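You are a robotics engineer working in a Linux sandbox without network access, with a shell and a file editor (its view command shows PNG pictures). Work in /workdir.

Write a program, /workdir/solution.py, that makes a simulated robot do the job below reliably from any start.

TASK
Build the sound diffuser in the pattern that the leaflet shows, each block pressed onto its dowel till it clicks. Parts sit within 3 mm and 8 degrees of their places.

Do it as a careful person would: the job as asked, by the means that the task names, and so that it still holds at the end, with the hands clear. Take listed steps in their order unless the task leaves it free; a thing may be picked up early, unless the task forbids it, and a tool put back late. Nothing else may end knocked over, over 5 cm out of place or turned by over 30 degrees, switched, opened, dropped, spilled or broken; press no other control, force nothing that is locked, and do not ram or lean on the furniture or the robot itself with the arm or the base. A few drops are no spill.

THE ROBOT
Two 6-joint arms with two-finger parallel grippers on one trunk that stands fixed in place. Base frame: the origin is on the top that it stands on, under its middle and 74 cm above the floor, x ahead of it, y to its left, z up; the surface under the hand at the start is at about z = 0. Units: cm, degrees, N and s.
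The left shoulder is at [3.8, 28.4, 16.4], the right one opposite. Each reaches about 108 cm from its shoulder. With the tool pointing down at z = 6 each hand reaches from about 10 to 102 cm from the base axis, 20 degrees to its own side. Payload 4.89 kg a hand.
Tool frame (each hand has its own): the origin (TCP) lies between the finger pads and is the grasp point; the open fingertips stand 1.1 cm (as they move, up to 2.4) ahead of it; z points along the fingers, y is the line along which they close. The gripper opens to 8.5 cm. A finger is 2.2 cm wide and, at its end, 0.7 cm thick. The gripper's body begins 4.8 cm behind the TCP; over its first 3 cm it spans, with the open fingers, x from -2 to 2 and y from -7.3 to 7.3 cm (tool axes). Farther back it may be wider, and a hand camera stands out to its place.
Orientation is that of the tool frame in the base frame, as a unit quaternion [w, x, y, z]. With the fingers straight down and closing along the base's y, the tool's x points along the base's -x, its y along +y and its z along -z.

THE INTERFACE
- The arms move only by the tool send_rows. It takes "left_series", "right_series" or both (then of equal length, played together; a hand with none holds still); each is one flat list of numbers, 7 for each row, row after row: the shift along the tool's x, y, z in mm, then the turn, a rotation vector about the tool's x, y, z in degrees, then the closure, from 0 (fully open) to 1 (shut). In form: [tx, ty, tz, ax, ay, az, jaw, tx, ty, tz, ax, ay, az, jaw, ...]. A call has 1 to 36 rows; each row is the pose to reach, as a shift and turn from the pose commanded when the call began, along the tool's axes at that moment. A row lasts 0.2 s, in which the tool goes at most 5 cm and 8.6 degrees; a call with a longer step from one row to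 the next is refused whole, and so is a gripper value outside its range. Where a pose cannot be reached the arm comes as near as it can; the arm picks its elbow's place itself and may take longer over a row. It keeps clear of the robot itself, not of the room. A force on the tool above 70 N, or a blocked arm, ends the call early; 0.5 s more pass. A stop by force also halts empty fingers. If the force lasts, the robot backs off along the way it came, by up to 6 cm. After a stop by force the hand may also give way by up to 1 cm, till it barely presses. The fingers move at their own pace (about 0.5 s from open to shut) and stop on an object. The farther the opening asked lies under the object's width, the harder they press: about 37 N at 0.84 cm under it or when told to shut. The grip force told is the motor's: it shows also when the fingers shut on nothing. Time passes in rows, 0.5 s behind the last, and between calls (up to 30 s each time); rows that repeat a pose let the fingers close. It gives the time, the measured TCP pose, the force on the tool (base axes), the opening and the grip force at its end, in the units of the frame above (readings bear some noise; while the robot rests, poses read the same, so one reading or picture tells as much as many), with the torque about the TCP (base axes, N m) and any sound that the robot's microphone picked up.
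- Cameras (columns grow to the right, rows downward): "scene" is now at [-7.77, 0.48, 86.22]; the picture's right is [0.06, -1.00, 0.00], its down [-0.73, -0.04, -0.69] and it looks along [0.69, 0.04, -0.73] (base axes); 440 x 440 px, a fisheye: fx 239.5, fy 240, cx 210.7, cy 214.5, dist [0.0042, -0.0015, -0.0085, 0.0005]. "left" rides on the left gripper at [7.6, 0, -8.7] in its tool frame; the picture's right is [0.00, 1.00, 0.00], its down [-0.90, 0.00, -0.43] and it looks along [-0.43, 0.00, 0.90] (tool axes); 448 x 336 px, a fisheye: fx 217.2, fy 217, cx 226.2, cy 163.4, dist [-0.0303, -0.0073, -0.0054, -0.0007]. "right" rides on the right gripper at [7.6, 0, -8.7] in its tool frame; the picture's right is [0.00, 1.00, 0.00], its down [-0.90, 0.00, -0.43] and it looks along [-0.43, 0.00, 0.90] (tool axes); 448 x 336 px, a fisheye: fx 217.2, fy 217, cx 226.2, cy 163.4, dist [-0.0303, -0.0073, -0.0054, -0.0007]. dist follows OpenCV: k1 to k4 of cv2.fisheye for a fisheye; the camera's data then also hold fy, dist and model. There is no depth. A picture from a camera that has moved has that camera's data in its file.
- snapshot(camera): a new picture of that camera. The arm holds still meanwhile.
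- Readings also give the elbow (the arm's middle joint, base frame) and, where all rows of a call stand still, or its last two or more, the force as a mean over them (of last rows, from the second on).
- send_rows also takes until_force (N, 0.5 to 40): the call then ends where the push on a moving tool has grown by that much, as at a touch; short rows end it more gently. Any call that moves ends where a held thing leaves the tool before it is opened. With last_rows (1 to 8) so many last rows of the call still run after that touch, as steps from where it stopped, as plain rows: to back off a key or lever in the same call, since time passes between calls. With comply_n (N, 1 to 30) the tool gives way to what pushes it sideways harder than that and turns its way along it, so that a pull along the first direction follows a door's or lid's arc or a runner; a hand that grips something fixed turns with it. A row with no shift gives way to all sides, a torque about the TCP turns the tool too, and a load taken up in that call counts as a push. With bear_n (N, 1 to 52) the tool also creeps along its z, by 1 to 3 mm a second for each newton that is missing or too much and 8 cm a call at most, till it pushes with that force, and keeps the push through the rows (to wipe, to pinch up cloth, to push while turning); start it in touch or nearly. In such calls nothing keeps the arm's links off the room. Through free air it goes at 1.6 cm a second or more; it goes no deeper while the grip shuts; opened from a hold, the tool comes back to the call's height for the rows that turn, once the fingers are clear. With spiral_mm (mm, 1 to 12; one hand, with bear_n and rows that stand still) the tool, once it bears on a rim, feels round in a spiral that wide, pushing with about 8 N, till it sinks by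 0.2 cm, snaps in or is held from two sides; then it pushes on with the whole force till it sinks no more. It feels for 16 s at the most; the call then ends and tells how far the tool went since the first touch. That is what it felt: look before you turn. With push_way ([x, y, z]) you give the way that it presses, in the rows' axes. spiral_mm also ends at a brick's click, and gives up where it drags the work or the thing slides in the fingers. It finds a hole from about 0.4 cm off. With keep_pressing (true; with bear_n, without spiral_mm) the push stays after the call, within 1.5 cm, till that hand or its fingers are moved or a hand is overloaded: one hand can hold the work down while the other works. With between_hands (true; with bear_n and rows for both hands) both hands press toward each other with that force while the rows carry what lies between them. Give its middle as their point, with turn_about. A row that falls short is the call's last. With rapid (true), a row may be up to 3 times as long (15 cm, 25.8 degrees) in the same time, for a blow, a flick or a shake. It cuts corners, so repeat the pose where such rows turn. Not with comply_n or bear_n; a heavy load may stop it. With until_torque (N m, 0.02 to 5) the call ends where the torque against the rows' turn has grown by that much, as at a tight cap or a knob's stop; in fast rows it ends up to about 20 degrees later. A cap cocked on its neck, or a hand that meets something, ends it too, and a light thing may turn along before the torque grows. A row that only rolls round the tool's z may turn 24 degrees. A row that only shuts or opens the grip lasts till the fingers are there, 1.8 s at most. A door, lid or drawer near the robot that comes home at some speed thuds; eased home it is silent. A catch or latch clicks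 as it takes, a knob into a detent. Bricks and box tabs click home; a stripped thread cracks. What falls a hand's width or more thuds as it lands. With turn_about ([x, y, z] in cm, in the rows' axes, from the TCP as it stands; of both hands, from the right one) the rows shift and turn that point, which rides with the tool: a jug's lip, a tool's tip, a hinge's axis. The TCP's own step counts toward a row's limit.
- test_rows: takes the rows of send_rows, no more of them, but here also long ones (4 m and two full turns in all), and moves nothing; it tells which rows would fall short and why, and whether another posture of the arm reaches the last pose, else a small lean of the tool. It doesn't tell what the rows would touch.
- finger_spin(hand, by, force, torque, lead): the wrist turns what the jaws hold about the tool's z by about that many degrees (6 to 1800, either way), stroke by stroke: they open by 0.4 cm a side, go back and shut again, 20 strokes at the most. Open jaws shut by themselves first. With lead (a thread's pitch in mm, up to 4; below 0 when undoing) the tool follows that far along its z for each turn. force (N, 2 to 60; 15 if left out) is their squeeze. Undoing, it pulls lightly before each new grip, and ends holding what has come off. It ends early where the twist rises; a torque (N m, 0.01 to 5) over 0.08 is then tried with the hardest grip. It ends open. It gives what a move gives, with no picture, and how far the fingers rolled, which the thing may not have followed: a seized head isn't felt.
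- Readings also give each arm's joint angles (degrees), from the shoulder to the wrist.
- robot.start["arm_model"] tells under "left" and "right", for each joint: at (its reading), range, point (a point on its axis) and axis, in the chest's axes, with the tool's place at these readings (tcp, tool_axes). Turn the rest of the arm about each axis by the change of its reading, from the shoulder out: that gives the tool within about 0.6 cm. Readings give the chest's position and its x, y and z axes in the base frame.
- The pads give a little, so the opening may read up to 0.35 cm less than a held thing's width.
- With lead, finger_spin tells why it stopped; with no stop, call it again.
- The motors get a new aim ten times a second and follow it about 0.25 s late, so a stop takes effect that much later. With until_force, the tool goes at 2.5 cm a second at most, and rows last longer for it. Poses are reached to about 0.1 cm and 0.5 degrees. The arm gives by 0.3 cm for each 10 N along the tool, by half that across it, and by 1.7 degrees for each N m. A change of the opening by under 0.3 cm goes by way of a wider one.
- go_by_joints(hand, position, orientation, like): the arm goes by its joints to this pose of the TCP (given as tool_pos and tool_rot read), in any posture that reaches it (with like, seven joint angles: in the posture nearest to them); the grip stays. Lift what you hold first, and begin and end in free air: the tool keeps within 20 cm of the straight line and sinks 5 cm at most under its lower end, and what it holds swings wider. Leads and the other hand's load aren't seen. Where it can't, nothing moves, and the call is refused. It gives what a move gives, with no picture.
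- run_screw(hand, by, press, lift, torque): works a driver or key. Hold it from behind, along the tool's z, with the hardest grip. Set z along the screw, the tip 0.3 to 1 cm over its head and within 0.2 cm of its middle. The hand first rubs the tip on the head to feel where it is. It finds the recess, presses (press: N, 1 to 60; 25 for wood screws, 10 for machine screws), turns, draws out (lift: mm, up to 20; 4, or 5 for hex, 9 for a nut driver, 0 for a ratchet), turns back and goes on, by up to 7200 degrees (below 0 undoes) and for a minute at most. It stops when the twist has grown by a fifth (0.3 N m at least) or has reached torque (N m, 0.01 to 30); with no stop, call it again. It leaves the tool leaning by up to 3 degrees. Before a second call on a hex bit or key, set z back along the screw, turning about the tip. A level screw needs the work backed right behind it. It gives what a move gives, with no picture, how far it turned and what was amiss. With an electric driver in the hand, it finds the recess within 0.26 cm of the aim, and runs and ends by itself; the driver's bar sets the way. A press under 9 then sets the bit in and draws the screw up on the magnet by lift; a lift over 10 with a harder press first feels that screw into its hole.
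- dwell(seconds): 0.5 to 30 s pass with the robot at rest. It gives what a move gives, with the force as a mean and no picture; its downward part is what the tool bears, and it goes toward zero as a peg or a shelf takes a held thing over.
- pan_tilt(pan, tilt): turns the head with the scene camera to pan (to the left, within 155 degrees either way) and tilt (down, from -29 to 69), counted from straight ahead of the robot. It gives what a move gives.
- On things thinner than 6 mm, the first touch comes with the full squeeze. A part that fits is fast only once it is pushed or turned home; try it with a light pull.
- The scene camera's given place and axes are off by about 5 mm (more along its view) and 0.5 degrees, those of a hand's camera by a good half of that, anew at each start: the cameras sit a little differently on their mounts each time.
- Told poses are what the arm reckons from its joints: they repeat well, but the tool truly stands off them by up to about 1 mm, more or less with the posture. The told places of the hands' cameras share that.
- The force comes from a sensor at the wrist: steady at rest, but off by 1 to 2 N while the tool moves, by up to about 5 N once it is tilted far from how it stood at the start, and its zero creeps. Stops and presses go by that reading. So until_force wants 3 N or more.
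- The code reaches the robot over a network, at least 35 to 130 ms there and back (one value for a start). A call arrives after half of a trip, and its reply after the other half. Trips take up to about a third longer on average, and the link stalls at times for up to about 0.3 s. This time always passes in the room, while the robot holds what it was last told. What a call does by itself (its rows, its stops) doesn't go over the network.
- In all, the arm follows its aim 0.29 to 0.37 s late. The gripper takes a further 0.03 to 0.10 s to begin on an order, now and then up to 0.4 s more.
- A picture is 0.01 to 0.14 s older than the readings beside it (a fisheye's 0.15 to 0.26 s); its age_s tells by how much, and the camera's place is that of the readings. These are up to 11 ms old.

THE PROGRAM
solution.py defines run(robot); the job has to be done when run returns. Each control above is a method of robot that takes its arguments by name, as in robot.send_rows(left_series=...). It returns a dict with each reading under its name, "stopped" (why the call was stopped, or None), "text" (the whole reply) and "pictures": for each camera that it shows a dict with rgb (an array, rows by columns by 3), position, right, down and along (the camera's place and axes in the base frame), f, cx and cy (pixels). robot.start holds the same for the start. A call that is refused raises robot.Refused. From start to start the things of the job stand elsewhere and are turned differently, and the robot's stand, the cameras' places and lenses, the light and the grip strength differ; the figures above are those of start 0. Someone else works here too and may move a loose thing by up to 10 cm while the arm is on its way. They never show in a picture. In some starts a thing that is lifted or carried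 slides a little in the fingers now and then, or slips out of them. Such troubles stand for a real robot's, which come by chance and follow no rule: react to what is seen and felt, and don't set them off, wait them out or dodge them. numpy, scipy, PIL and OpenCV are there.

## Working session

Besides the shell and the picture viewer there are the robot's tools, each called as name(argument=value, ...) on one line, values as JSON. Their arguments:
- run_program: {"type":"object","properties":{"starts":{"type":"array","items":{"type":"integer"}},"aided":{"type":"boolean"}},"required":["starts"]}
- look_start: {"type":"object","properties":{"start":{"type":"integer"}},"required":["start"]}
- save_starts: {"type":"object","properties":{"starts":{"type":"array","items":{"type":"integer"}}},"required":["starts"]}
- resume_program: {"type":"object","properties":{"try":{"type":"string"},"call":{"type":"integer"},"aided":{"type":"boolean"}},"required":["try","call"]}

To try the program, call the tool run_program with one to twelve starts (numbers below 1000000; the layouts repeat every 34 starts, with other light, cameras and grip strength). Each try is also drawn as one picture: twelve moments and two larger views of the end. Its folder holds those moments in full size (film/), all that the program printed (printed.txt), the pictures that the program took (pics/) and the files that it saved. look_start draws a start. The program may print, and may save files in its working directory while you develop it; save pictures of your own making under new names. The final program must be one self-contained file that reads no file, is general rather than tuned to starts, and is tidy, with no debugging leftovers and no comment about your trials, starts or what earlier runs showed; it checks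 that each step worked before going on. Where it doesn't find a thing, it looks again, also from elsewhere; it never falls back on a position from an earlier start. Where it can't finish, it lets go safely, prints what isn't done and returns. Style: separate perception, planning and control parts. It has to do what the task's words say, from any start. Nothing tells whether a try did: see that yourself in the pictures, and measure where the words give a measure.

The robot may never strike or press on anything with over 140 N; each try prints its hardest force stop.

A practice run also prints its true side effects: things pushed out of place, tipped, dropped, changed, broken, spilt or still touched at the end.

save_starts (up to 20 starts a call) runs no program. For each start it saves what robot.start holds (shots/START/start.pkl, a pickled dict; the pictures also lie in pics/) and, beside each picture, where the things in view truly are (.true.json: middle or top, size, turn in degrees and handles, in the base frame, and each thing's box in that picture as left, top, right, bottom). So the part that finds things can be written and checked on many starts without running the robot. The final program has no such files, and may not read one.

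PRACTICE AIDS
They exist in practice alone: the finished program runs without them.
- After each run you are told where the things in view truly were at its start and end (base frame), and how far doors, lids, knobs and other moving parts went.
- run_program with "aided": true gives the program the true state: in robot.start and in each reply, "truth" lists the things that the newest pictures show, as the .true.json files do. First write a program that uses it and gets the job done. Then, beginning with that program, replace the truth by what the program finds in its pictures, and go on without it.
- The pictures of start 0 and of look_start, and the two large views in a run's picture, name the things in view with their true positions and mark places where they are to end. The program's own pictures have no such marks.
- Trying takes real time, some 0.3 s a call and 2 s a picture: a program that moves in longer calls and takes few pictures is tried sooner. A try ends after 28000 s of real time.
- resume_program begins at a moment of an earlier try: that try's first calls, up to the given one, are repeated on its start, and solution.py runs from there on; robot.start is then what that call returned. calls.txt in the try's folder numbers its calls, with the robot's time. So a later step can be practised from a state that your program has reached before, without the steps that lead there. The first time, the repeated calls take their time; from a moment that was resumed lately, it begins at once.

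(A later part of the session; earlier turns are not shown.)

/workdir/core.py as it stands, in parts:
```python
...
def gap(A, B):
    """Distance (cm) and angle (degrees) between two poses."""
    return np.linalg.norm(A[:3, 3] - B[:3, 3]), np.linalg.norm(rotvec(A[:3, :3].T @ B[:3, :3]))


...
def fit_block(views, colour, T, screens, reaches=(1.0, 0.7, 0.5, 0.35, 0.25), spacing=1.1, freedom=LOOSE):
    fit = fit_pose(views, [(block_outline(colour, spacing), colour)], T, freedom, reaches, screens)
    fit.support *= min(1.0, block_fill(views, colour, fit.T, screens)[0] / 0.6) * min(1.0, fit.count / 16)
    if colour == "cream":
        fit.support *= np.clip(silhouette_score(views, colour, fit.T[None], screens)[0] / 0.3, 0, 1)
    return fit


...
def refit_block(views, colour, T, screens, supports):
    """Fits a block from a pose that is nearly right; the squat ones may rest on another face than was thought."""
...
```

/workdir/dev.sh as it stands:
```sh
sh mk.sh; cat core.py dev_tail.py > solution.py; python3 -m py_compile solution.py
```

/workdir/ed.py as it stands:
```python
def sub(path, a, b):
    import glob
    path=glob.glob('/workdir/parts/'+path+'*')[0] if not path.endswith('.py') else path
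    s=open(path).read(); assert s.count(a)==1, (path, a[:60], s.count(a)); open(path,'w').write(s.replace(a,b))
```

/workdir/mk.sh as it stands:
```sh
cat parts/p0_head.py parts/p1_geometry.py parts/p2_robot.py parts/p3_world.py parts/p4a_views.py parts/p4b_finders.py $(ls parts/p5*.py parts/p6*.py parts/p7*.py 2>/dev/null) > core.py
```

```bash
cd /workdir && cat /tmp/t23.txt
```

```text
021_start62 41 orange [ 40.58 -20.11   3.85] -> [ 40.56 -20.78   4.39] s0.53 st0.72 | kept d0.77 s0.43 st1.0
022_start49 71 black [14.44 29.83  2.25] -> [14.93 29.87  2.21] s1.05 st1.0 | kept d0.50 s0.99 st1.0
023_start61 112 black [46.   22.08  3.35] -> [44.93 22.38  3.39] s0.52 st1.0 | kept d0.63 s0.15 st1.0
029_start89 39 orange [ 38.55 -45.05   3.18] -> [ 37.46 -45.66   3.56] s0.53 st0.72 | kept d0.73 s0.23 st1.0
031_start103 44 orange [ 17.09 -47.33   3.85] -> [ 14.52 -45.91   2.51] s0.85 st1.0 | kept d0.09 s0.98 st0.72 <<<
031_start108 74 black [ 18.82 -35.26   5.25] -> [ 18.21 -35.7    5.24] s1.06 st1.0 | kept d1.58 s0.76 st0.4
031_start109 124 black [ 18.43 -10.99   5.25] -> [ 17.94 -10.61   5.22] s1.06 st1.0 | kept d0.64 s1.00 st1.0
```

```bash
cd /workdir && cat > e32.py <<'E'
from ed import sub
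sub('p7', """        fit = refit_block([view], block.colour, block.T, screens, supports)
        if fit.support > 0.5 and could_rest""", """        fit = refit_block([view], block.colour, block.T, screens, supports)
        unmoved = fit_block([view], block.colour, block.T, screens, (0.4, 0.3, 0.25), 0.7)
        if unmoved.support > fit.support and gap(unmoved.T, block.T)[0] < 0.3:
            fit = unmoved
        if fit.support > 0.5 and could_rest""")
E
python3 e32.py && ./mk.sh && ./dev.sh && time python3 fuzz.py 1 3 2>&1 | tail
```

```text
030_start104 2 placed 5 takes 10 drops 1 setbacks 0 cpu 23 no orange block can be found or reached orange[ 16. -59.   2.]t1
031_start114 1 placed 12 takes 36 drops 7 setbacks 2 cpu 38 
031_start118 2 placed 12 takes 33 drops 5 setbacks 0 cpu 23 
67 of 68 mean takes 18.0 cpu 12.0
real	7m16.182s
user	13m51.144s
sys	0m7.734s
```

run_program(starts=[103,119,120,121,122,123,124,125,127,128,129,130])

```text
start 103: the program ran to its end; ended at 789 s after 371 calls; force stops 0; side effects: none; picture: runs/032_start103/film.png
truly, at the start (base frame, cm): diffuser frame middle [23.7, -7.4, 1.6], turned 41.0 degrees; diffuser block middle [32.6, 26.9, 2.6], turned 60.0 degrees; diffuser block middle [37.8, -35.2, 2.6], turned 1.0 degrees; diffuser block middle [26.9, 38.3, 2.1], turned -3.0 degrees; diffuser block middle [40.1, 27.2, 5.1], turned 56.0 degrees; diffuser block middle [26.6, 19.7, 5.1], turned -175.0 degrees; diffuser block middle [29.5, -27.0, 3.9], turned 31.0 degrees; diffuser block middle [45.4, 2.5, 2.3], turned 3.0 degrees; diffuser block middle [42.6, -27.2, 6.4], turned 131.0 degrees; diffuser block middle [19.5, 14.0, 6.4], turned -95.0 degrees; diffuser block middle [44.6, -39.7,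 6.4], turned 125.0 degrees; diffuser leaflet middle [62.5, -10.6, 13.3], turned -91.0 degrees; block board middle [33.5, 22.5, 0.6], turned -90.0 degrees; block board middle [32.9, -38.8, 0.6], turned -92.0 degrees
truly, at the end (base frame, cm): diffuser frame middle [23.7, -7.3, 1.6], turned 41.0 degrees; diffuser block middle [22.9, -10.0, 3.5], turned 41.0 degrees; diffuser block middle [23.4, -3.4, 3.5], turned 131.0 degrees; diffuser block middle [22.4, -16.6, 3.5], turned -139.0 degrees; diffuser block middle [29.5, -10.5, 4.8], turned -49.0 degrees; diffuser block middle [26.0, -13.5, 6.0], turned 41.0 degrees; diffuser block middle [26.5, -6.9, 6.0], turned -49.0 degrees; diffuser block middle [27.0, -0.3, 6.0], turned -49.0 degrees; diffuser block middle [30.0, -3.9, 4.8], turned 41.0 degrees; diffuser block middle [16.3, -9.5, 4.8], turned -50.0 degrees; diffuser block middle [19.8, -6.4, 7.3], turned -49.0 degrees; diffuser block middle [33.1, -7.4, 7.3], turned -49.0 degrees; diffuser block middle [19.4, -13.1, 7.3], turned -139.0 degrees
truly, parts that move: film viewer take-up reel turns from 0 (shut) to 360 (open) degrees: 0 at the start, 0 to 0 on the way, 0 at the end

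start 119: the program ran to its end; ended at 726 s after 360 calls; force stops 0; side effects: none; picture: runs/032_start119/film.png
truly, at the start (base frame, cm): diffuser frame middle [33.4, 2.7, 1.6], turned -103.0 degrees; diffuser block middle [23.3, 21.2, 2.6], turned -122.0 degrees; diffuser block middle [34.8, -33.0, 2.6], turned 91.0 degrees; diffuser block middle [50.3, 45.5, 2.6], turned 121.0 degrees; diffuser block middle [27.4, -39.7, 3.9], turned -161.0 degrees; diffuser block middle [25.0, 41.6, 5.1], turned 139.0 degrees; diffuser block middle [31.2, -15.7, 5.1], turned 72.0 degrees; diffuser block middle [19.5, 32.2, 4.4], turned 25.0 degrees; diffuser block middle [23.6, -14.8, 3.9], turned 175.0 degrees; diffuser block middle [51.9, 37.2, 3.9], turned -109.0 degrees; diffuser block middle [49.4, -11.2, 5.3], turned -164.0 degrees; diffuser block middle [29.7, 53.5, 2.3], turned -156.0 degrees; diffuser block middle [38.3, -14.9, 6.4], turned 169.0 degrees; diffuser leaflet middle [66.7, 7.8, 13.3], turned -91.0 degrees; block board middle [38.5, -28.5, 0.6], turned -90.0 degrees; block board middle [38.5, 32.5, 0.6], turned -90.0 degrees
truly, at the end (base frame, cm): diffuser frame middle [33.2, 2.7, 1.6], turned -103.0 degrees; diffuser block middle [32.2, 5.3, 3.5], turned 167.0 degrees; diffuser block middle [35.7, -0.3, 3.5], turned 77.0 degrees; diffuser block middle [28.7, 10.9, 3.5], turned 77.0 degrees; diffuser block middle [26.6, 1.8, 4.8], turned -13.0 degrees; diffuser block middle [27.6, 6.4, 6.0], turned 77.0 degrees; diffuser block middle [34.7, -4.9, 6.0], turned 78.0 degrees; diffuser block middle [31.1, 0.7, 6.0], turned -12.0 degrees; diffuser block middle [30.1, -3.9, 4.8], turned 77.0 degrees; diffuser block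 middle [37.8, 8.8, 4.8], turned -103.0 degrees; diffuser block middle [36.8, 4.3, 7.3], turned 167.0 degrees; diffuser block middle [25.5, -2.8, 7.3], turned -13.0 degrees; diffuser block middle [33.2, 9.9, 7.3], turned 167.0 degrees
truly, parts that move: film viewer take-up reel turns from 0 (shut) to 360 (open) degrees: 0 at the start, 0 to 0 on the way, 0 at the end

start 120: the program ran to its end; ended at 846 s after 420 calls; force stops 0; side effects: none; picture: runs/032_start120/film.png
truly, at the start (base frame, cm): diffuser frame middle [31.1, 5.3, 1.6], turned 87.0 degrees; diffuser block middle [30.6, 40.0, 2.6], turned -170.0 degrees; diffuser block middle [50.7, -14.9, 2.6], turned -174.0 degrees; diffuser block middle [19.7, 27.5, 1.5], turned 54.0 degrees; diffuser block middle [42.5, -29.3, 3.9], turned 98.0 degrees; diffuser block middle [42.3, 24.7, 5.1], turned 39.0 degrees; diffuser block middle [45.7, -2.9, 4.0], turned 112.0 degrees; diffuser block middle [46.4, 55.6, 2.3], turned -33.0 degrees; diffuser block middle [20.9, -23.0, 3.4], turned 9.0 degrees; diffuser block middle [49.1, 14.3, 2.8], turned -173.0 degrees; diffuser block middle [15.2, -31.3, 2.3], turned 170.0 degrees; diffuser block middle [57.1, -22.8, 5.3], turned 0.0 degrees; diffuser leaflet middle [65.8, 7.6, 13.3], turned -89.0 degrees; block board middle [38.5, -23.5, 0.6], turned -90.0 degrees; block board middle [38.2, 36.9, 0.6], turned -89.0 degrees
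truly, at the end (base frame, cm): diffuser frame middle [31.2, 5.5, 1.6], turned 87.0 degrees; diffuser block middle [37.1, -1.9, 3.5], turned 87.0 degrees; diffuser block middle [28.2, 8.0, 3.5], turned 87.0 degrees; diffuser block middle [33.1, 12.4, 4.8], turned 177.0 degrees; diffuser block middle [37.4, 2.8, 6.0], turned -3.0 degrees; diffuser block middle [28.4, 12.7, 6.0], turned -3.0 degrees; diffuser block middle [32.9, 7.7, 6.0], turned -3.0 degrees; diffuser block middle [37.6, 7.5, 4.8], turned -3.0 degrees; diffuser block middle [27.7, -1.4, 4.8], turned 87.0 degrees; diffuser block middle [28.0, 3.3, 7.3], turned -94.0 degrees; diffuser block middle [37.8, 12.2, 7.3], turned 87.0 degrees; diffuser block middle [32.4, -1.7, 7.3], turned -93.0 degrees
truly, parts that move: film viewer take-up reel turns from 0 (shut) to 360 (open) degrees: 0 at the start, 0 to 0 on the way, 0 at the end; film viewer lamp switch turns from 0 (shut) to 40 (open) degrees: -0 at the start, -0 to -0 on the way, -0 at the end

start 121: the program ran to its end; ended at 690 s after 358 calls; force stops 0; side effects: none; picture: runs/032_start121/film.png
truly, at the start (base frame, cm): diffuser frame middle [28.9, -4.2, 1.6], turned 25.0 degrees; diffuser block middle [19.3, 14.5, 1.5], turned -158.0 degrees; diffuser block middle [23.0, -24.0, 2.6], turned -118.0 degrees; diffuser block middle [56.5, 31.9, 2.1], turned -56.0 degrees; diffuser block middle [32.5, -42.0, 3.9], turned 91.0 degrees; diffuser block middle [39.3, 14.0, 5.1], turned -143.0 degrees; diffuser block middle [28.1, -33.0, 5.1], turned -53.0 degrees; diffuser block middle [49.0, 19.4, 5.1], turned 36.0 degrees; diffuser block middle [39.6, -51.1, 3.3], turned -76.0 degrees; diffuser block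 middle [37.8, 41.4, 3.9], turned -150.0 degrees; diffuser block middle [45.5, -31.7, 6.4], turned -10.0 degrees; diffuser block middle [29.9, 48.0, 2.3], turned -12.0 degrees; diffuser block middle [43.4, -40.5, 6.4], turned 35.0 degrees; diffuser leaflet middle [66.8, -7.5, 13.3], turned -88.0 degrees; block board middle [37.0, -34.6, 0.6], turned -90.0 degrees; block board middle [38.5, 27.5, 0.6], turned -90.0 degrees
truly, at the end (base frame, cm): diffuser frame middle [28.8, -4.3, 1.6], turned 25.0 degrees; diffuser block middle [29.6, -0.5, 3.5], turned -155.0 degrees; diffuser block middle [25.1, -13.0, 3.5], turned -154.0 degrees; diffuser block middle [27.3, -6.7, 3.5], turned -155.0 degrees; diffuser block middle [21.1, -4.5, 4.8], turned -64.0 degrees; diffuser block middle [29.3, -11.0, 6.0], turned 115.0 degrees; diffuser block middle [31.6, -4.7, 6.0], turned -65.0 degrees; diffuser block middle [33.8, 1.5, 6.0], turned 115.0 degrees; diffuser block middle [33.6, -9.0, 4.8], turned 25.0 degrees; diffuser block middle [35.8, -2.7, 4.8], turned -65.0 degrees; diffuser block middle [25.3, -2.5, 7.3], turned 116.0 degrees; diffuser block middle [23.1, -8.7, 7.3], turned 115.0 degrees; diffuser block middle [37.8, -7.0, 7.3], turned 115.0 degrees
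truly, parts that move: film viewer take-up reel turns from 0 (shut) to 360 (open) degrees: 0 at the start, 0 to 0 on the way, 0 at the end

start 122: the program ran to its end; ended at 777 s after 403 calls; force stops 0; side effects: none; picture: runs/032_start122/film.png
truly, at the start (base frame, cm): diffuser frame middle [34.8, -15.9, 1.6], turned -85.0 degrees; diffuser block middle [25.8, 28.4, 2.6], turned -100.0 degrees; diffuser block middle [17.7, -8.4, 1.5], turned -161.0 degrees; diffuser block middle [40.1, 20.4, 2.6], turned -50.0 degrees; diffuser block middle [53.2, -50.3, 2.8], turned 127.0 degrees; diffuser block middle [25.2, 1.2, 4.6], turned 141.0 degrees; diffuser block middle [15.2, -31.1, 4.0], turned -84.0 degrees; diffuser block middle [36.5, 34.6, 4.5], turned -154.0 degrees; diffuser block middle [27.8, -59.9, 3.3], turned -174.0 degrees; diffuser block middle [36.4, 2.4, 3.6], turned -25.0 degrees; diffuser block middle [36.5, -38.6, 6.4], turned 74.0 degrees; diffuser block middle [9.8, 8.3, 2.3], turned 54.0 degrees; diffuser block middle [40.8, -64.5, 2.3], turned -164.0 degrees; diffuser leaflet middle [61.5, -7.5, 13.3], turned -91.0 degrees; block board middle [33.5, -43.5, 0.6], turned -90.0 degrees; block board middle [33.5, 17.5, 0.6], turned -90.0 degrees
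truly, at the end (base frame, cm): diffuser frame middle [34.6, -15.9, 1.6], turned -85.0 degrees; diffuser block middle [27.7, -9.5, 3.5], turned -175.0 degrees; diffuser block middle [32.8, -13.7, 3.5], turned -175.0 degrees; diffuser block middle [37.9, -18.0, 3.5], turned -85.0 degrees; diffuser block middle [33.6, -23.1, 4.8], turned 5.0 degrees; diffuser block middle [38.3, -22.7, 6.0], turned -175.0 degrees; diffuser block middle [33.2, -18.4, 6.0], turned -85.0 degrees; diffuser block middle [28.1, -14.1, 6.0], turned 95.0 degrees; diffuser block middle [28.5, -18.8, 4.8], turned -85.0 degrees; diffuser block middle [37.1, -8.7, 4.8], turned 5.0 degrees; diffuser block middle [32.4, -9.1, 7.3], turned -175.0 degrees; diffuser block middle [37.5, -13.3, 7.3], turned 95.0 degrees; diffuser block middle [28.9, -23.5, 7.3], turned -175.0 degrees
truly, parts that move: film viewer take-up reel turns from 0 (shut) to 360 (open) degrees: 0 at the start, 0 to 0 on the way, 0 at the end; gear table second top drawer slides from 0 (shut) to 400 (open) mm: 0 at the start, 0 to 0 on the way, 0 at the end

start 123: the program ran to its end; ended at 849 s after 410 calls; force stops 0; side effects: none; picture: runs/032_start123/film.png
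truly, at the start (base frame, cm): diffuser frame middle [35.9, 1.7, 1.6], turned -170.0 degrees; diffuser block middle [30.7, 45.8, 2.6], turned -51.0 degrees; diffuser block middle [28.2, -29.8, 2.6], turned 91.0 degrees; diffuser block middle [19.1, 15.5, 1.5], turned 91.0 degrees; diffuser block middle [38.5, -44.9, 3.4], turned 45.0 degrees; diffuser block middle [45.5, 21.8, 5.1], turned 160.0 degrees; diffuser block middle [41.7, -18.0, 5.1], turned -76.0 degrees; diffuser block middle [20.1, 41.2, 4.0], turned 160.0 degrees; diffuser block middle [56.2, -39.4, 3.4], turned 166.0 degrees; diffuser block middle [30.3, 14.4, 2.3], turned -176.0 degrees; diffuser block middle [46.3, -26.6, 6.4], turned -56.0 degrees; diffuser block middle [48.4, 31.2, 6.4], turned 27.0 degrees; diffuser block middle [15.3, -29.1, 2.3], turned -173.0 degrees; block board middle [38.5, 32.5, 0.6], turned -90.0 degrees; diffuser leaflet middle [65.4, -1.8, 13.3], turned -90.0 degrees; block board middle [38.5, -28.5, 0.6], turned -90.0 degrees
truly, at the end (base frame, cm): diffuser frame middle [35.8, 1.7, 1.6], turned -170.0 degrees; diffuser block middle [34.0, -1.8, 3.5], turned 10.0 degrees; diffuser block middle [28.5, 2.1, 4.8], turned -170.0 degrees; diffuser block middle [37.0, 8.3, 6.0], turned 100.0 degrees; diffuser block middle [29.3, -2.6, 6.0], turned -80.0 degrees; diffuser block middle [33.2, 2.9, 6.0], turned 100.0 degrees; diffuser block middle [43.2, -0.1, 4.8], turned -170.0 degrees; diffuser block middle [32.3, 7.5, 4.8], turned 10.0 degrees; diffuser block middle [42.4, 4.5, 7.3], turned -80.0 degrees; diffuser block middle [38.6, -1.0, 7.3], turned -80.0 degrees; diffuser block middle [27.7, 6.7, 7.3], turned 10.0 degrees
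truly, parts that move: film viewer take-up reel turns from 0 (shut) to 360 (open) degrees: 0 at the start, 0 to 0 on the way, 0 at the end

start 124: the program ran to its end; ended at 956 s after 482 calls; force stops 0; side effects: none; picture: runs/032_start124/film.png
truly, at the start (base frame, cm): diffuser frame middle [26.6, -2.5, 1.6], turned -1.0 degrees; diffuser block middle [28.4, 12.9, 2.6], turned 62.0 degrees; diffuser block middle [23.9, -32.3, 2.6], turned -149.0 degrees; diffuser block middle [22.8, 23.5, 2.6], turned -14.0 degrees; diffuser block middle [24.2, -47.9, 3.9], turned 73.0 degrees; diffuser block middle [37.0, 24.4, 5.1], turned 107.0 degrees; diffuser block middle [45.4, -20.9, 4.0], turned -82.0 degrees; diffuser block middle [36.4, 13.7, 5.1], turned 42.0 degrees; diffuser block middle [38.1, -39.9, 3.9], turned 17.0 degrees; diffuser block middle [56.7, 31.6, 2.3], turned 69.0 degrees; diffuser block middle [47.2, -37.7, 6.4], turned 0.0 degrees; diffuser block middle [50.2, -10.9, 5.3], turned -58.0 degrees; diffuser block middle [40.9, -60.4, 2.3], turned 154.0 degrees; diffuser leaflet middle [66.1, -2.4, 13.3], turned -89.0 degrees; block board middle [36.4, 25.6, 0.6], turned -88.0 degrees; block board middle [37.1, -37.2, 0.6], turned -93.0 degrees
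truly, at the end (base frame, cm): diffuser frame middle [26.5, -2.6, 1.6], turned -1.0 degrees; diffuser block middle [24.2, -4.2, 3.5], turned 0.0 degrees; diffuser block middle [19.4, -8.8, 3.5], turned 179.0 degrees; diffuser block middle [28.9, 0.5, 3.5], turned 0.0 degrees; diffuser block middle [28.8, -8.9, 4.8], turned 89.0 degrees; diffuser block middle [24.1, -8.9, 6.0], turned -1.0 degrees; diffuser block middle [28.9, -4.2, 6.0], turned -91.0 degrees; diffuser block middle [33.6, 0.4, 6.0], turned 90.0 degrees; diffuser block middle [33.6, -4.3, 4.8], turned 89.0 degrees; diffuser block middle [19.5, 0.6, 4.8], turned -90.0 degrees; diffuser block middle [24.2, 0.5, 7.3], turned 90.0 degrees; diffuser block middle [19.5, -4.1, 7.3], turned 0.0 degrees; diffuser block middle [33.5, -9.0, 7.3], turned 89.0 degrees
truly, parts that move: film viewer take-up reel turns from 0 (shut) to 360 (open) degrees: 0 at the start, 0 to 0 on the way, 0 at the end

start 125: the program ran to its end; ended at 701 s after 356 calls; force stops 0; side effects: none; picture: runs/032_start125/film.png
truly, at the start (base frame, cm): diffuser frame middle [37.0, -13.0, 1.6], turned -90.0 degrees; diffuser block middle [23.6, 20.5, 2.6], turned -119.0 degrees; diffuser block middle [50.7, -12.9, 1.5], turned -88.0 degrees; diffuser block middle [33.1, 32.4, 2.4], turned 27.0 degrees; diffuser block middle [38.8, -57.9, 3.9], turned -165.0 degrees; diffuser block middle [39.3, 17.3, 5.1], turned -123.0 degrees; diffuser block middle [22.9, -13.8, 4.0], turned 178.0 degrees; diffuser block middle [47.5, 9.4, 5.1], turned -163.0 degrees; diffuser block middle [34.5, -45.7, 3.9], turned -38.0 degrees; diffuser block middle [41.1, 30.9, 3.9], turned 102.0 degrees; diffuser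 block middle [26.3, -50.2, 6.4], turned 118.0 degrees; diffuser block middle [63.9, 21.7, 2.3], turned -103.0 degrees; diffuser block middle [25.3, -37.5, 6.4], turned 165.0 degrees; block board middle [38.5, 17.5, 0.6], turned -90.0 degrees; diffuser leaflet middle [66.9, -9.1, 13.3], turned -91.0 degrees
truly, at the end (base frame, cm): diffuser frame middle [36.8, -13.1, 1.6], turned -90.0 degrees; diffuser block middle [39.9, -15.4, 3.5], turned 180.0 degrees; diffuser block middle [35.2, -10.7, 3.5], turned -90.0 degrees; diffuser block middle [30.5, -6.0, 3.5], turned 0.0 degrees; diffuser block middle [30.5, -15.4, 4.8], turned 0.0 degrees; diffuser block middle [30.5, -10.7, 6.0], turned -90.0 degrees; diffuser block middle [35.2, -15.4, 6.0], turned 180.0 degrees; diffuser block middle [39.9, -20.1, 6.0], turned 90.0 degrees; diffuser block middle [35.2, -20.1, 4.8], turned 180.0 degrees; diffuser block middle [39.9, -6.0, 4.8], turned 90.0 degrees; diffuser block middle [39.9, -10.7, 7.3], turned -90.0 degrees; diffuser block middle [35.2, -6.0, 7.3], turned 0.0 degrees; diffuser block middle [30.5, -20.1, 7.3], turned -90.0 degrees
truly, parts that move: film viewer take-up reel turns from 0 (shut) to 360 (open) degrees: 0 at the start, 0 to 0 on the way, 0 at the end

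start 127: the program ran to its end; ended at 800 s after 388 calls; force stops 0; side effects: none; picture: runs/032_start127/film.png
truly, at the start (base frame, cm): diffuser frame middle [34.2, 1.6, 1.6], turned 169.0 degrees; diffuser block middle [55.3, 28.4, 2.2], turned -57.0 degrees; diffuser block middle [19.3, -36.0, 1.5], turned 2.0 degrees; diffuser block middle [26.2, 18.3, 2.6], turned 34.0 degrees; diffuser block middle [57.0, -44.2, 3.3], turned -145.0 degrees; diffuser block middle [41.2, 26.7, 5.1], turned -115.0 degrees; diffuser block middle [50.5, -13.1, 2.3], turned -117.0 degrees; diffuser block middle [56.3, 41.1, 4.5], turned 46.0 degrees; diffuser block middle [43.4, -27.6, 3.9], turned -44.0 degrees; diffuser block middle [19.4, 29.5, 3.3], turned -130.0 degrees; diffuser block middle [20.1, -17.5, 5.3], turned -139.0 degrees; diffuser block middle [46.2, 52.4, 2.3], turned -25.0 degrees; diffuser block middle [14.1, -26.5, 2.3], turned -33.0 degrees; diffuser leaflet middle [66.5, -12.3, 13.3], turned -87.0 degrees; block board middle [38.5, -33.5, 0.6], turned -90.0 degrees; block board middle [37.7, 30.0, 0.6], turned -89.0 degrees
truly, at the end (base frame, cm): diffuser frame middle [33.9, 1.4, 1.6], turned 169.0 degrees; diffuser block middle [42.0, 6.2, 3.5], turned -101.0 degrees; diffuser block middle [31.0, -1.2, 3.5], turned 169.0 degrees; diffuser block middle [36.5, 2.5, 3.5], turned -11.0 degrees; diffuser block middle [40.2, -3.0, 4.8], turned 168.0 degrees; diffuser block middle [37.4, 7.1, 6.0], turned 169.0 degrees; diffuser block middle [31.9, 3.4, 6.0], turned 169.0 degrees; diffuser block middle [26.4, -0.3, 6.0], turned -101.0 degrees; diffuser block middle [27.3, 4.3, 4.8], turned 79.0 degrees; diffuser block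 middle [32.8, 8.0, 4.8], turned 169.0 degrees; diffuser block middle [41.1, 1.6, 7.3], turned 79.0 degrees; diffuser block middle [35.6, -2.1, 7.3], turned -101.0 degrees; diffuser block middle [28.2, 8.9, 7.3], turned 169.0 degrees
truly, parts that move: film viewer take-up reel turns from 0 (shut) to 360 (open) degrees: 0 at the start, 0 to 0 on the way, 0 at the end

start 128: the program ran to its end; ended at 773 s after 391 calls; force stops 0; side effects: none; picture: runs/032_start128/film.png
truly, at the start (base frame, cm): diffuser frame middle [34.8, 3.0, 1.6], turned 87.0 degrees; diffuser block middle [25.0, 50.2, 2.6], turned -138.0 degrees; diffuser block middle [26.0, -37.3, 2.6], turned -97.0 degrees; diffuser block middle [49.4, 16.7, 1.5], turned 109.0 degrees; diffuser block middle [37.7, -36.4, 3.9], turned -45.0 degrees; diffuser block middle [37.0, 51.1, 5.1], turned 90.0 degrees; diffuser block middle [35.5, -14.5, 5.1], turned 178.0 degrees; diffuser block middle [41.1, 56.3, 2.3], turned 130.0 degrees; diffuser block middle [17.8, -31.2, 2.3], turned -70.0 degrees; diffuser block middle [19.6, 37.0, 2.8], turned -60.0 degrees; diffuser block middle [19.0, -1.2, 5.3], turned 16.0 degrees; diffuser block middle [27.8, 19.6, 5.3], turned -88.0 degrees; diffuser block middle [37.3, -26.4, 6.4], turned -159.0 degrees; diffuser leaflet middle [66.4, 4.7, 13.3], turned -86.0 degrees; block board middle [38.5, -23.5, 0.6], turned -90.0 degrees; block board middle [38.5, 37.5, 0.6], turned -90.0 degrees
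truly, at the end (base frame, cm): diffuser frame middle [34.7, 3.0, 1.6], turned 87.0 degrees; diffuser block middle [31.7, 5.4, 3.5], turned -3.0 degrees; diffuser block middle [36.2, 0.5, 3.5], turned -93.0 degrees; diffuser block middle [40.6, -4.4, 3.5], turned 87.0 degrees; diffuser block middle [36.6, 9.9, 4.8], turned -3.0 degrees; diffuser block middle [31.9, 10.1, 6.0], turned -93.0 degrees; diffuser block middle [40.9, 0.3, 6.0], turned 177.0 degrees; diffuser block middle [36.4, 5.2, 6.0], turned -93.0 degrees; diffuser block middle [31.3, -3.9, 4.8], turned 177.0 degrees; diffuser block middle [41.1, 5.0, 4.8], turned -93.0 degrees; diffuser block middle [41.3, 9.7, 7.3], turned 87.0 degrees; diffuser block middle [31.5, 0.8, 7.3], turned 177.0 degrees; diffuser block middle [36.0, -4.2, 7.3], turned 88.0 degrees
truly, parts that move: film viewer take-up reel turns from 0 (shut) to 360 (open) degrees: 0 at the start, 0 to 0 on the way, 0 at the end

start 129: the program ran to its end; ended at 801 s after 407 calls; force stops 0; side effects: none; picture: runs/032_start129/film.png
truly, at the start (base frame, cm): diffuser frame middle [28.4, -3.6, 1.6], turned 72.0 degrees; diffuser block middle [28.2, 42.9, 2.2], turned 175.0 degrees; diffuser block middle [45.9, -3.1, 1.5], turned -149.0 degrees; diffuser block middle [30.3, 17.3, 2.6], turned -175.0 degrees; diffuser block middle [55.7, -51.6, 2.3], turned -155.0 degrees; diffuser block middle [40.2, 38.0, 5.1], turned 152.0 degrees; diffuser block middle [34.2, -45.7, 5.1], turned -3.0 degrees; diffuser block middle [48.3, 20.3, 5.1], turned 129.0 degrees; diffuser block middle [50.1, -16.1, 2.8], turned -96.0 degrees; diffuser block middle [52.5, 36.5, 3.9], turned 174.0 degrees; diffuser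 block middle [43.2, -25.8, 6.4], turned 29.0 degrees; diffuser block middle [13.8, 30.6, 2.3], turned -68.0 degrees; diffuser block middle [23.6, -42.3, 6.4], turned 85.0 degrees; block board middle [38.5, -33.5, 0.6], turned -90.0 degrees; diffuser leaflet middle [66.8, -9.8, 13.3], turned -90.0 degrees; block board middle [38.5, 27.5, 0.6], turned -90.0 degrees
truly, at the end (base frame, cm): diffuser frame middle [28.4, -3.6, 1.6], turned 73.0 degrees; diffuser block middle [26.1, -0.4, 3.5], turned -17.0 degrees; diffuser block middle [32.3, -12.2, 3.5], turned -106.0 degrees; diffuser block middle [29.2, -6.3, 3.5], turned 163.0 degrees; diffuser block middle [23.3, -9.4, 4.8], turned 163.0 degrees; diffuser block middle [27.6, 4.1, 6.0], turned 73.0 degrees; diffuser block middle [33.7, -7.7, 6.0], turned 73.0 degrees; diffuser block middle [30.6, -1.8, 6.0], turned 73.0 degrees; diffuser block middle [35.1, -3.2, 4.8], turned -107.0 degrees; diffuser block middle [32.0, 2.7, 4.8], turned 163.0 degrees; diffuser block middle [36.5, 1.2, 7.3], turned 73.0 degrees; diffuser block middle [27.8, -10.8, 7.3], turned 73.0 degrees; diffuser block middle [24.7, -4.9, 7.3], turned -108.0 degrees
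truly, parts that move: film viewer take-up reel turns from 0 (shut) to 360 (open) degrees: 0 at the start, 0 to 0 on the way, 0 at the end; gear table second top drawer slides from 0 (shut) to 400 (open) mm: 0 at the start, 0 to 0 on the way, 0 at the end

start 130: the program ran to its end; ended at 669 s after 326 calls; force stops 0; side effects: none; picture: runs/032_start130/film.png
truly, at the start (base frame, cm): diffuser frame middle [17.1, -0.2, 1.6], turned 0.0 degrees; diffuser block middle [43.5, 16.3, 2.1], turned -42.0 degrees; diffuser block middle [48.0, -5.7, 1.5], turned -88.0 degrees; diffuser block middle [39.8, 0.3, 1.5], turned -170.0 degrees; diffuser block middle [38.2, -9.3, 2.8], turned -102.0 degrees; diffuser block middle [59.1, 38.1, 2.3], turned 54.0 degrees; diffuser block middle [53.5, -40.3, 5.1], turned -115.0 degrees; diffuser block middle [19.2, 27.2, 4.4], turned 140.0 degrees; diffuser block middle [40.4, -20.1, 3.9], turned 105.0 degrees; diffuser block middle [25.5, 45.4, 3.9], turned -94.0 degrees; diffuser block middle [22.4, -28.9, 6.4], turned -56.0 degrees; diffuser block middle [46.5, 31.9, 6.4], turned 29.0 degrees; diffuser block middle [38.4, -37.0, 6.4], turned -162.0 degrees; diffuser leaflet middle [66.0, -6.9, 13.3], turned -87.0 degrees; block board middle [38.5, 32.5, 0.6], turned -90.0 degrees; block board middle [37.7, -28.5, 0.6], turned -87.0 degrees
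truly, at the end (base frame, cm): diffuser frame middle [17.0, -0.2, 1.6], turned 0.0 degrees; diffuser block middle [14.7, -1.8, 3.5], turned -90.0 degrees; diffuser block middle [19.4, 2.9, 3.5], turned 0.0 degrees; diffuser block middle [10.0, -6.5, 3.5], turned 90.0 degrees; diffuser block middle [10.0, 2.9, 4.8], turned 90.0 degrees; diffuser block middle [19.4, -1.8, 6.0], turned 1.0 degrees; diffuser block middle [24.1, 3.0, 6.0], turned -90.0 degrees; diffuser block middle [14.7, -6.5, 6.0], turned -180.0 degrees; diffuser block middle [19.4, -6.5, 4.8], turned 91.0 degrees; diffuser block middle [24.1, -1.7, 4.8], turned -89.0 degrees; diffuser block middle [14.7, 2.9, 7.3], turned -89.0 degrees; diffuser block middle [24.1, -6.4, 7.3], turned 1.0 degrees; diffuser block middle [10.0, -1.8, 7.3], turned 0.0 degrees
truly, parts that move: film viewer take-up reel turns from 0 (shut) to 360 (open) degrees: 0 at the start, 0 to 0 on the way, 0 at the end
```

```bash
cd /workdir && ./sm 032
```

```text
== 032_start103
[789 p81] END placed 12 calls 292 real 770 cpu 30
== 032_start119
[199 p36] The cream block has slipped out of the left hand.
[616 p71] LOSE black[41.03 39.1 3.35] t90 s0.99
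[616 p71] the black block isn't where it was
[726 p83] END placed 12 calls 279 real 687 cpu 27
== 032_start120
[164 p35] The cream block has slipped out of the left hand.
[696 p80] LOSE black[28.51 -18.5 6.35] t0 s0.99
[696 p80] the black block isn't where it was
[746 p87] The black block has slipped out of the right hand.
[846 p97] END placed 12 calls 325 real 765 cpu 32
== 032_start121
[119 p31] LOSE cream[56.51 31.81 2.17] t12 s0.91
[119 p31] the cream block isn't where it was
[183 p38] The cream block has slipped out of the left hand.
[690 p81] END placed 12 calls 279 real 673 cpu 29
== 032_start122
[574 p72] The black block has slipped out of the left hand.
[777 p91] END placed 12 calls 314 real 739 cpu 32
== 032_start123
[139 p31] The cream block has slipped out of the left hand.
[303 p46] LOSE orange[30.28 14.53 2.25] t90 s0.90
[726 p83] LOSE black[15.32 -29.02 2.25] t90 s0.99
[726 p83] the black block isn't where it was
[849 p94] END placed 12 calls 318 real 762 cpu 33
== 032_start124
[185 p36] The cream block has slipped out of the left hand.
[317 p47] The orange block has slipped out of the right hand.
[380 p57] LOSE orange[38.11 -40.01 3.85] t0 s0.90
[380 p57] the orange block isn't where it was
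[671 p84] The black block has slipped out of the right hand.
[956 p113] END placed 12 calls 371 real 896 cpu 36
== 032_start125
[143 p33] LOSE cream[50.72 -12.97 1.5] t0 s0.92
[143 p33] the cream block wasn't grasped
[230 p46] FINDFRAME [35.44 -12.99] -90.0
[230 p46] the frame wasn't where it had been
[701 p84] END placed 12 calls 274 real 694 cpu 31
== 032_start127
[267 p43] LOSE orange[56.99 -44.37 3.05] t17 s0.99
[267 p43] the orange block isn't where it was
[800 p88] END placed 12 calls 302 real 774 cpu 28
== 032_start128
[534 p67] LOSE blue[38.49 33.99 5.1] t180 s0.92
[534 p67] the blue block isn't where it was
[773 p89] END placed 12 calls 304 real 749 cpu 29
== 032_start129
[216 p39] The cream block has slipped out of the left hand.
[533 p68] The blue block has slipped out of the left hand.
[801 p92] END placed 12 calls 317 real 747 cpu 32
== 032_start130
[206 p36] LOSE cream[39.87 0.27 1.5] t0 s0.77
[206 p36] the cream block wasn't grasped
[669 p73] END placed 12 calls 255 real 638 cpu 24
```

View /workdir/runs/032_start123/film.png

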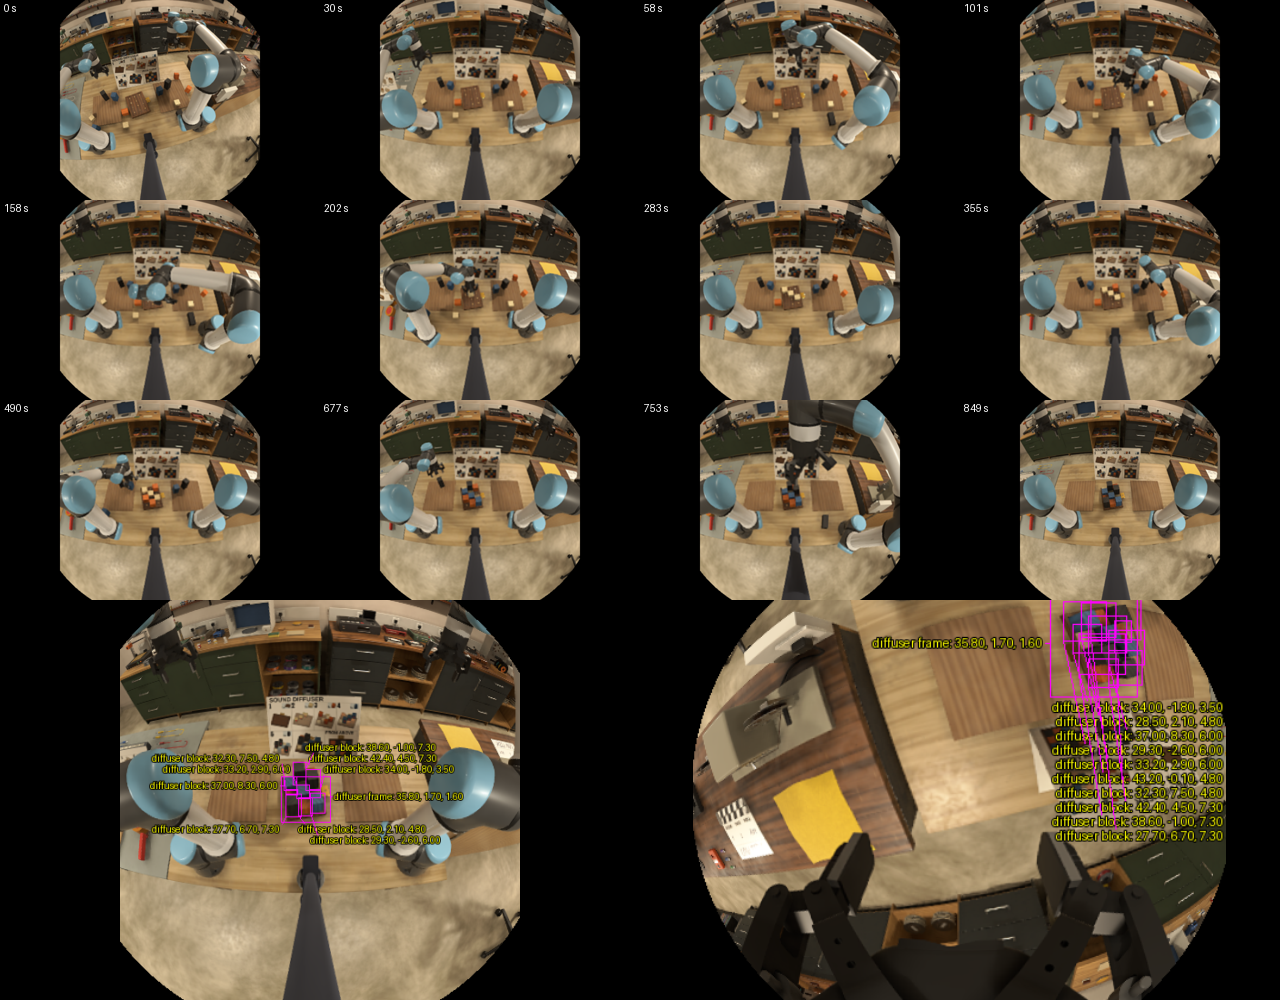

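```bash
cd /workdir && ./tl 032_start125 125 165 xxxx 170; ./tl 032_start125 205 245 xxxx 170; echo; ./tl 032_start130 190 230 xxxx 170; echo; ./tl 031_start110 180 220 xxxx 170; echo;  ./tl 031_start118 430 470 xxxx 170
```

```text
[132 p33] hole cream 1 0.006 t 0
[132 p33] tracked cream[50.72 -12.97 1.5] t0 s0.92 True 8
[132 p33] pick (right, cream[50.72 -12.97 1.5] t0 s0.92, 7.4, tilt, 0, pitch, 0) 0.5s
[139 p33] send r 6 p [50.77, -12.94, 4.42] F [-0.1, 0.3, 1.5] w 7.44 14 (right hand): F by a None
[143 p33] LOSE cream[50.72 -12.97 1.5] t0 s0.92
[143 p33] PRINT Trying again: the cream block wasnt grasped
[157 p36] look_at [50.72 -12.97 3.] 36 3 of 3
[157 p36] frame (([-0.02, -0.07]), -0.14) 0.94
[157 p36] add [50.72 -12.97 3.] {}
[157 p36] pick (left, cream[33.03 32.32 2.34] t20 s0.88, 7.4, tilt, 20, pitch, 0) 0.4s
[205 p41] PLACED (2, 0) cream 1
[205 p41] pick (left, cream[23.57 20.49 2.6] t0 s0.82, 7.4, tilt, 0, pitch, 0) 0.4s
[209 p42] hole cream 1 0.031 t 0
[209 p42] tracked cream[23.63 20.52 2.6] t0 s0.82 True 1
[209 p42] pick (left, cream[23.63 20.52 2.6] t0 s0.82, 7.4, tilt, 0, pitch, 0) 0.4s
[219 p43] held cream 0.84 67 [0.11 -0.03 -0.14] [-0.19 -0.4 0.08]
[223 p44] held cream 0.91 66 [0.03 -0. -0.02] [-0.15 -0.37 0.12]
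[223 p44] frame None 0.88
[230 p46] look_at [35.42 -12.92 4.] 40 2 of 2
[230 p46] FINDFRAME [35.44 -12.99] -90.0
[230 p46] PRINT Trying again: the frame wasnt where it had been
[233 p47] held cream 0.67 67 [-0.03 -0. 0.06] [-0.1 -0.04 -0.]
[233 p47] frame (([-0.03, 0.01]), 0.07) 0.98
[242 p47] send l 12 p [40.16, -15.28, 5.32] F [-0.1, 0.8, 1.6] w 4.49 17 (left hand): F by as snap
[242 p47] ERR l cream [-0.1 0. 0.07] spirals 0 pitch 1

[192 p36] hole cream 1 0.012 t 0
[192 p36] tracked cream[39.87 0.27 1.5] t0 s0.77 True 8
[192 p36] pick (left, cream[39.87 0.27 1.5] t0 s0.77, 7.4, tilt, 0, pitch, 0) 0.4s
[206 p36] LOSE cream[39.87 0.27 1.5] t0 s0.77
[206 p36] PRINT Trying again: the cream block wasnt grasped
[222 p39] look_at [39.87 0.27 3.] 36 3 of 3
[222 p39] frame (([-0.26, 0.03]), -0.01) 0.94
[222 p39] add [39.87 0.27 3.] {}
[222 p39] pick (left, cream[45.93 2.28 1.5] t0 s0.80, 7.4, tilt, 0, pitch, 0) 0.4s

[187 p36] hole cream 1 0.024 t 0
[187 p36] tracked cream[57.07 40.82 1.5] t0 s0.79 True 8
[187 p36] pick (left, cream[57.07 40.82 1.5] t0 s0.79, 7.4, tilt, 0, pitch, 0) 0.4s
[193 p36] send l 6 p [57.17, 40.87, 4.47] F [-0.7, 0.5, 1.3] w 7.42 14 (left hand): F by as None
[197 p36] LOSE cream[57.07 40.82 1.5] t0 s0.79
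[197 p36] PRINT Trying again: the cream block wasnt grasped
[210 p39] look_at [57.07 40.82 3.] 36 3 of 3
[210 p39] frame (([-0.32, 0.39]), -0.61) 0.79
[210 p39] add [57.07 40.82 3.] {}
[210 p39] pick (left, cream[59.34 35.04 1.5] t0 s0.83, 7.4, tilt, 0, pitch, 0) 0.4s
[214 p40] hole cream 1 0.008 t 0
[214 p40] tracked cream[59.4 35.01 1.5] t0 s0.83 True 4
[214 p40] pick (left, cream[59.4 35.01 1.5] t0 s0.83, 7.4, tilt, 0, pitch, 0) 0.4s

[432 p58] hole blue 1 0.007 t 0
[432 p58] tracked blue[22.06 -17.14 4.] t0 s1.00 True 8
[432 p58] pick (right, blue[22.06 -17.14 4.] t0 s1.00, 7.4, tilt, 0, pitch, 0) 0.2s
[445 p58] LOSE blue[22.06 -17.14 4.] t0 s1.00
[445 p58] PRINT Trying again: the blue block wasnt grasped
[459 p61] look_at [22.06 -17.14 3.] 36 3 of 3
[459 p61] frame (([-0.07, -0.03]), -0.14) 0.93
[459 p61] add [22.06 -17.14 3.] {}
[459 p61] pick (left, blue[44.21 23.03 5.1] t0 s0.99, 7.4, tilt, 0, pitch, 0) 0.2s
[469 p62] hole blue 1 0.061 t 0
[469 p62] tracked blue[44.19 23.06 5.1] t0 s0.99 True 8
[469 p62] pick (left, blue[44.19 23.06 5.1] t0 s0.99, 7.4, tilt, 0, pitch, 0) 0.2s
```

```bash
cd /workdir && cat fz1.py; cat parts/p3_world.py | sed -n 60,190p
```

```text
from fuzz import *
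import bind, why
R=Run(sys.argv[1]); v=len(sys.argv)>3
B,r=simulate(R,int(sys.argv[2]),v); p=B.planner; print(r); print(p.world.desk,p.world.frame[:2,3],p.world.sheet[:2,3],[p.free_yaws(s) for s in SIDES],[p.joints(s).round().tolist() for s in SIDES])
print([(b.colour,b.centre.round().tolist(),b.turns_left(),b.moves) for b in p.world.loose])
for b in p.world.loose:
    if b.colour==p.world.due(): print(b.colour,b.centre,b.T[:3,2]); why.why(p,b,'shift'); bind.report(p,b,6)
pickle.dump((p.world,p.hands),open('fz.pkl','wb'))
        """The colour of the leaflet's step that is next; None when all are done."""
        return next((colour for colour in COLOURS if list(self.placed.values()).count(colour) < EACH), None)

    def free_cells(self, colour):
        return [cell for cell in CELLS if self.pattern[cell] == colour and cell not in self.placed]

    def on_desk(self, points, inset):
        right, left = self.desk or (-99, 99)
        return (points[..., 1] > right + inset) & (points[..., 1] < left + 2 - inset)

    def board_edge(self, points):
        """Level distance from the nearest board's edge; below 0 over a board."""
        far = np.full(np.shape(points)[:-1], 99.0)
        return np.min([far] + [Box(board.T, (*BOARD_SIZE[:2], 99)).distance(points) for board in self.boards], axis=0)

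    def placed_boxes(self, frame=None):
        frame = self.frame if frame is None else frame
        return [Box(frame @ seat(cell, colour), block_size(colour)) for cell, colour in self.placed.items()]

    def frame_boxes(self):
        """The plate, its hanger and the free dowels."""
        if self.frame is None:
            return []
        dowels = [Box(self.frame @ pose(p=(*PITCH * cell_offset(cell), DOWEL_TOP / 2)), (2 * DOWEL_RADIUS, 2 * DOWEL_RADIUS, DOWEL_TOP))
                  for cell in CELLS if cell not in self.placed]
        return [Box(self.frame @ pose(p=(0, 0, RIM_TOP / 2)), FRAME_SIZE), Box(self.frame @ HANGER.T, 2 * HANGER.half), *dowels]

    def leaflet_boxes(self):
        """The leaning sheet, and the stand behind it."""
        if self.sheet is None:
            return []
        width, length = SHEET_SIZE
        upright = self.sheet @ pose(turn(X, -SHEET_SLOPE))
        return [Box(self.sheet @ pose(p=(0, length / 2, -0.5)), (width, length, 1.0)),
                Box(upright @ pose(p=(0, 12.5, 4)), (width, 15, 8)), Box(upright @ pose(p=(0, 16.5, 9)), (width, 8, 18))]

    def keep_out(self):
        """The neighbouring benches with what stands on them, and wherever the leaflet may be till it is found."""
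        right, left = self.desk or (-50, 46)
        zones = [((-20, -150, 0), (100, right, 12.5)), ((-20, -150, 0), (100, right - 5, 31)), ((2, -150, 0), (23, right - 1, 29.5)),
                 ((-20, left + 4, 0), (100, 150, 7)), ((-20, left + 8, 0), (100, 150, 28))]
        if self.sheet is None:
            zones.append(((44, -45, 0), (100, 45, 27)))
        return [Box.between(*zone) for zone in zones]

    def standing_boxes(self):
        """All but the loose blocks."""
        return self.frame_boxes() + self.placed_boxes() + self.leaflet_boxes() + self.boards + self.keep_out() + [BRACKET]

    def screens(self, but=None):
        """What may hide something from a camera."""
        return [block for block in self.loose if block is not but] + self.placed_boxes() + self.leaflet_boxes()[:1] + [BRACKET]
```

```bash
cd /workdir && python3 fz1.py 030_start104 2 v 2>&1 | cut -c1-260
```

```text
take right blue [28.12  3.41  3.46] 1 7
take left cream [47.59 26.04  2.6 ] 0 0
take left cream [41.88 10.85  2.6 ] 0 0
take right cream [ 53.31 -44.64   1.5 ] 0 45
take left cream [41.  12.5  2.6] 0 0
take left orange [ 31.31 -49.66   3.85] 0 15
take left orange [19.59 12.97  3.85] 0 0
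take left black [ 14.82 -32.06   5.25] 0 15
take right black [ 19.41 -19.23   2.25] 1 15
take right blue [ 27.4  -26.22   5.1 ] 0 15
placed 5 takes 10 drops 1 setbacks 0 cpu 22 no orange block can be found or reached orange[ 16. -59.   2.]t1
(np.float64(-67.5), np.float64(53.5)) [34.07 -8.46] [ 52.  -10.1] [(np.float64(-170.0), np.float64(170.0)), (np.float64(-170.0), np.float64(170.0))] [[-15.0, -5.0, 60.0, 55.0, 90.0, 0.0], [-24.0, 8.0, 108.0, 103.0, 81.0, 35.0]]
[('orange', [16.0, -59.0, 2.0], 1, 0), ('blue', [32.0, 24.0, 5.0], 0, 0), ('black', [43.0, 36.0, 6.0], 0, 0), ('black', [45.0, -52.0, 6.0], 0, 0), ('blue', [16.0, -5.0, 2.0], 1, 1), ('black', [41.0, -35.0, 3.0], 1, 1), ('blue', [54.0, -42.0, 4.0], 0, 1)]
orange [ 15.78 -59.06   2.25] [-0.11 -0.99  0.  ]
left yaws (np.float64(-170.0), np.float64(170.0)) [-15.  -5.  60.  55.  90.   0.]
right yaws (np.float64(-170.0), np.float64(170.0)) [-24.   8. 108. 103.  81.  35.]
[(('left', 'reach'), 44), (('left', 'shut', -3), 24), (('right', 'reach'), 52), (('right', 'shut', -3), 16)]
right 15 75 9 {'keep2L': -3.7, 'housing': -0.5} [-101.0, -24.0, 155.0, 116.0, 91.0, -4.0]
right 15 75 10 {'keep2L': -3.7, 'housing': -0.6} [-101.0, -25.0, 154.0, 114.0, 91.0, -4.0]
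right 15 75 -1 {'keep0H': -3.8, 'keep1H': 0.1, 'keep2H': -3.9, 'keep2L': -3.7} [-101.0, -24.0, 155.0, 116.0, 91.0, 176.0]
right 15 75 -1 {'keep0H': -3.1, 'keep1H': 0.1, 'keep2H': -3.9, 'keep2L': -3.7} [-101.0, -25.0, 154.0, 114.0, 91.0, 176.0]
right 0 90 1 {'keep0H': -0.6, 'keep2H': -0.9, 'foot': -2.8, 'forefoot': -2.9, 'housing': -4.1} [-103.0, -46.0, 163.0, 116.0, 90.0, 173.0]
right 0 90 1 {'foot': -2.8, 'forefoot': -2.9, 'housing': -4.3} [-103.0, -46.0, 163.0, 116.0, 90.0, -7.0]
```

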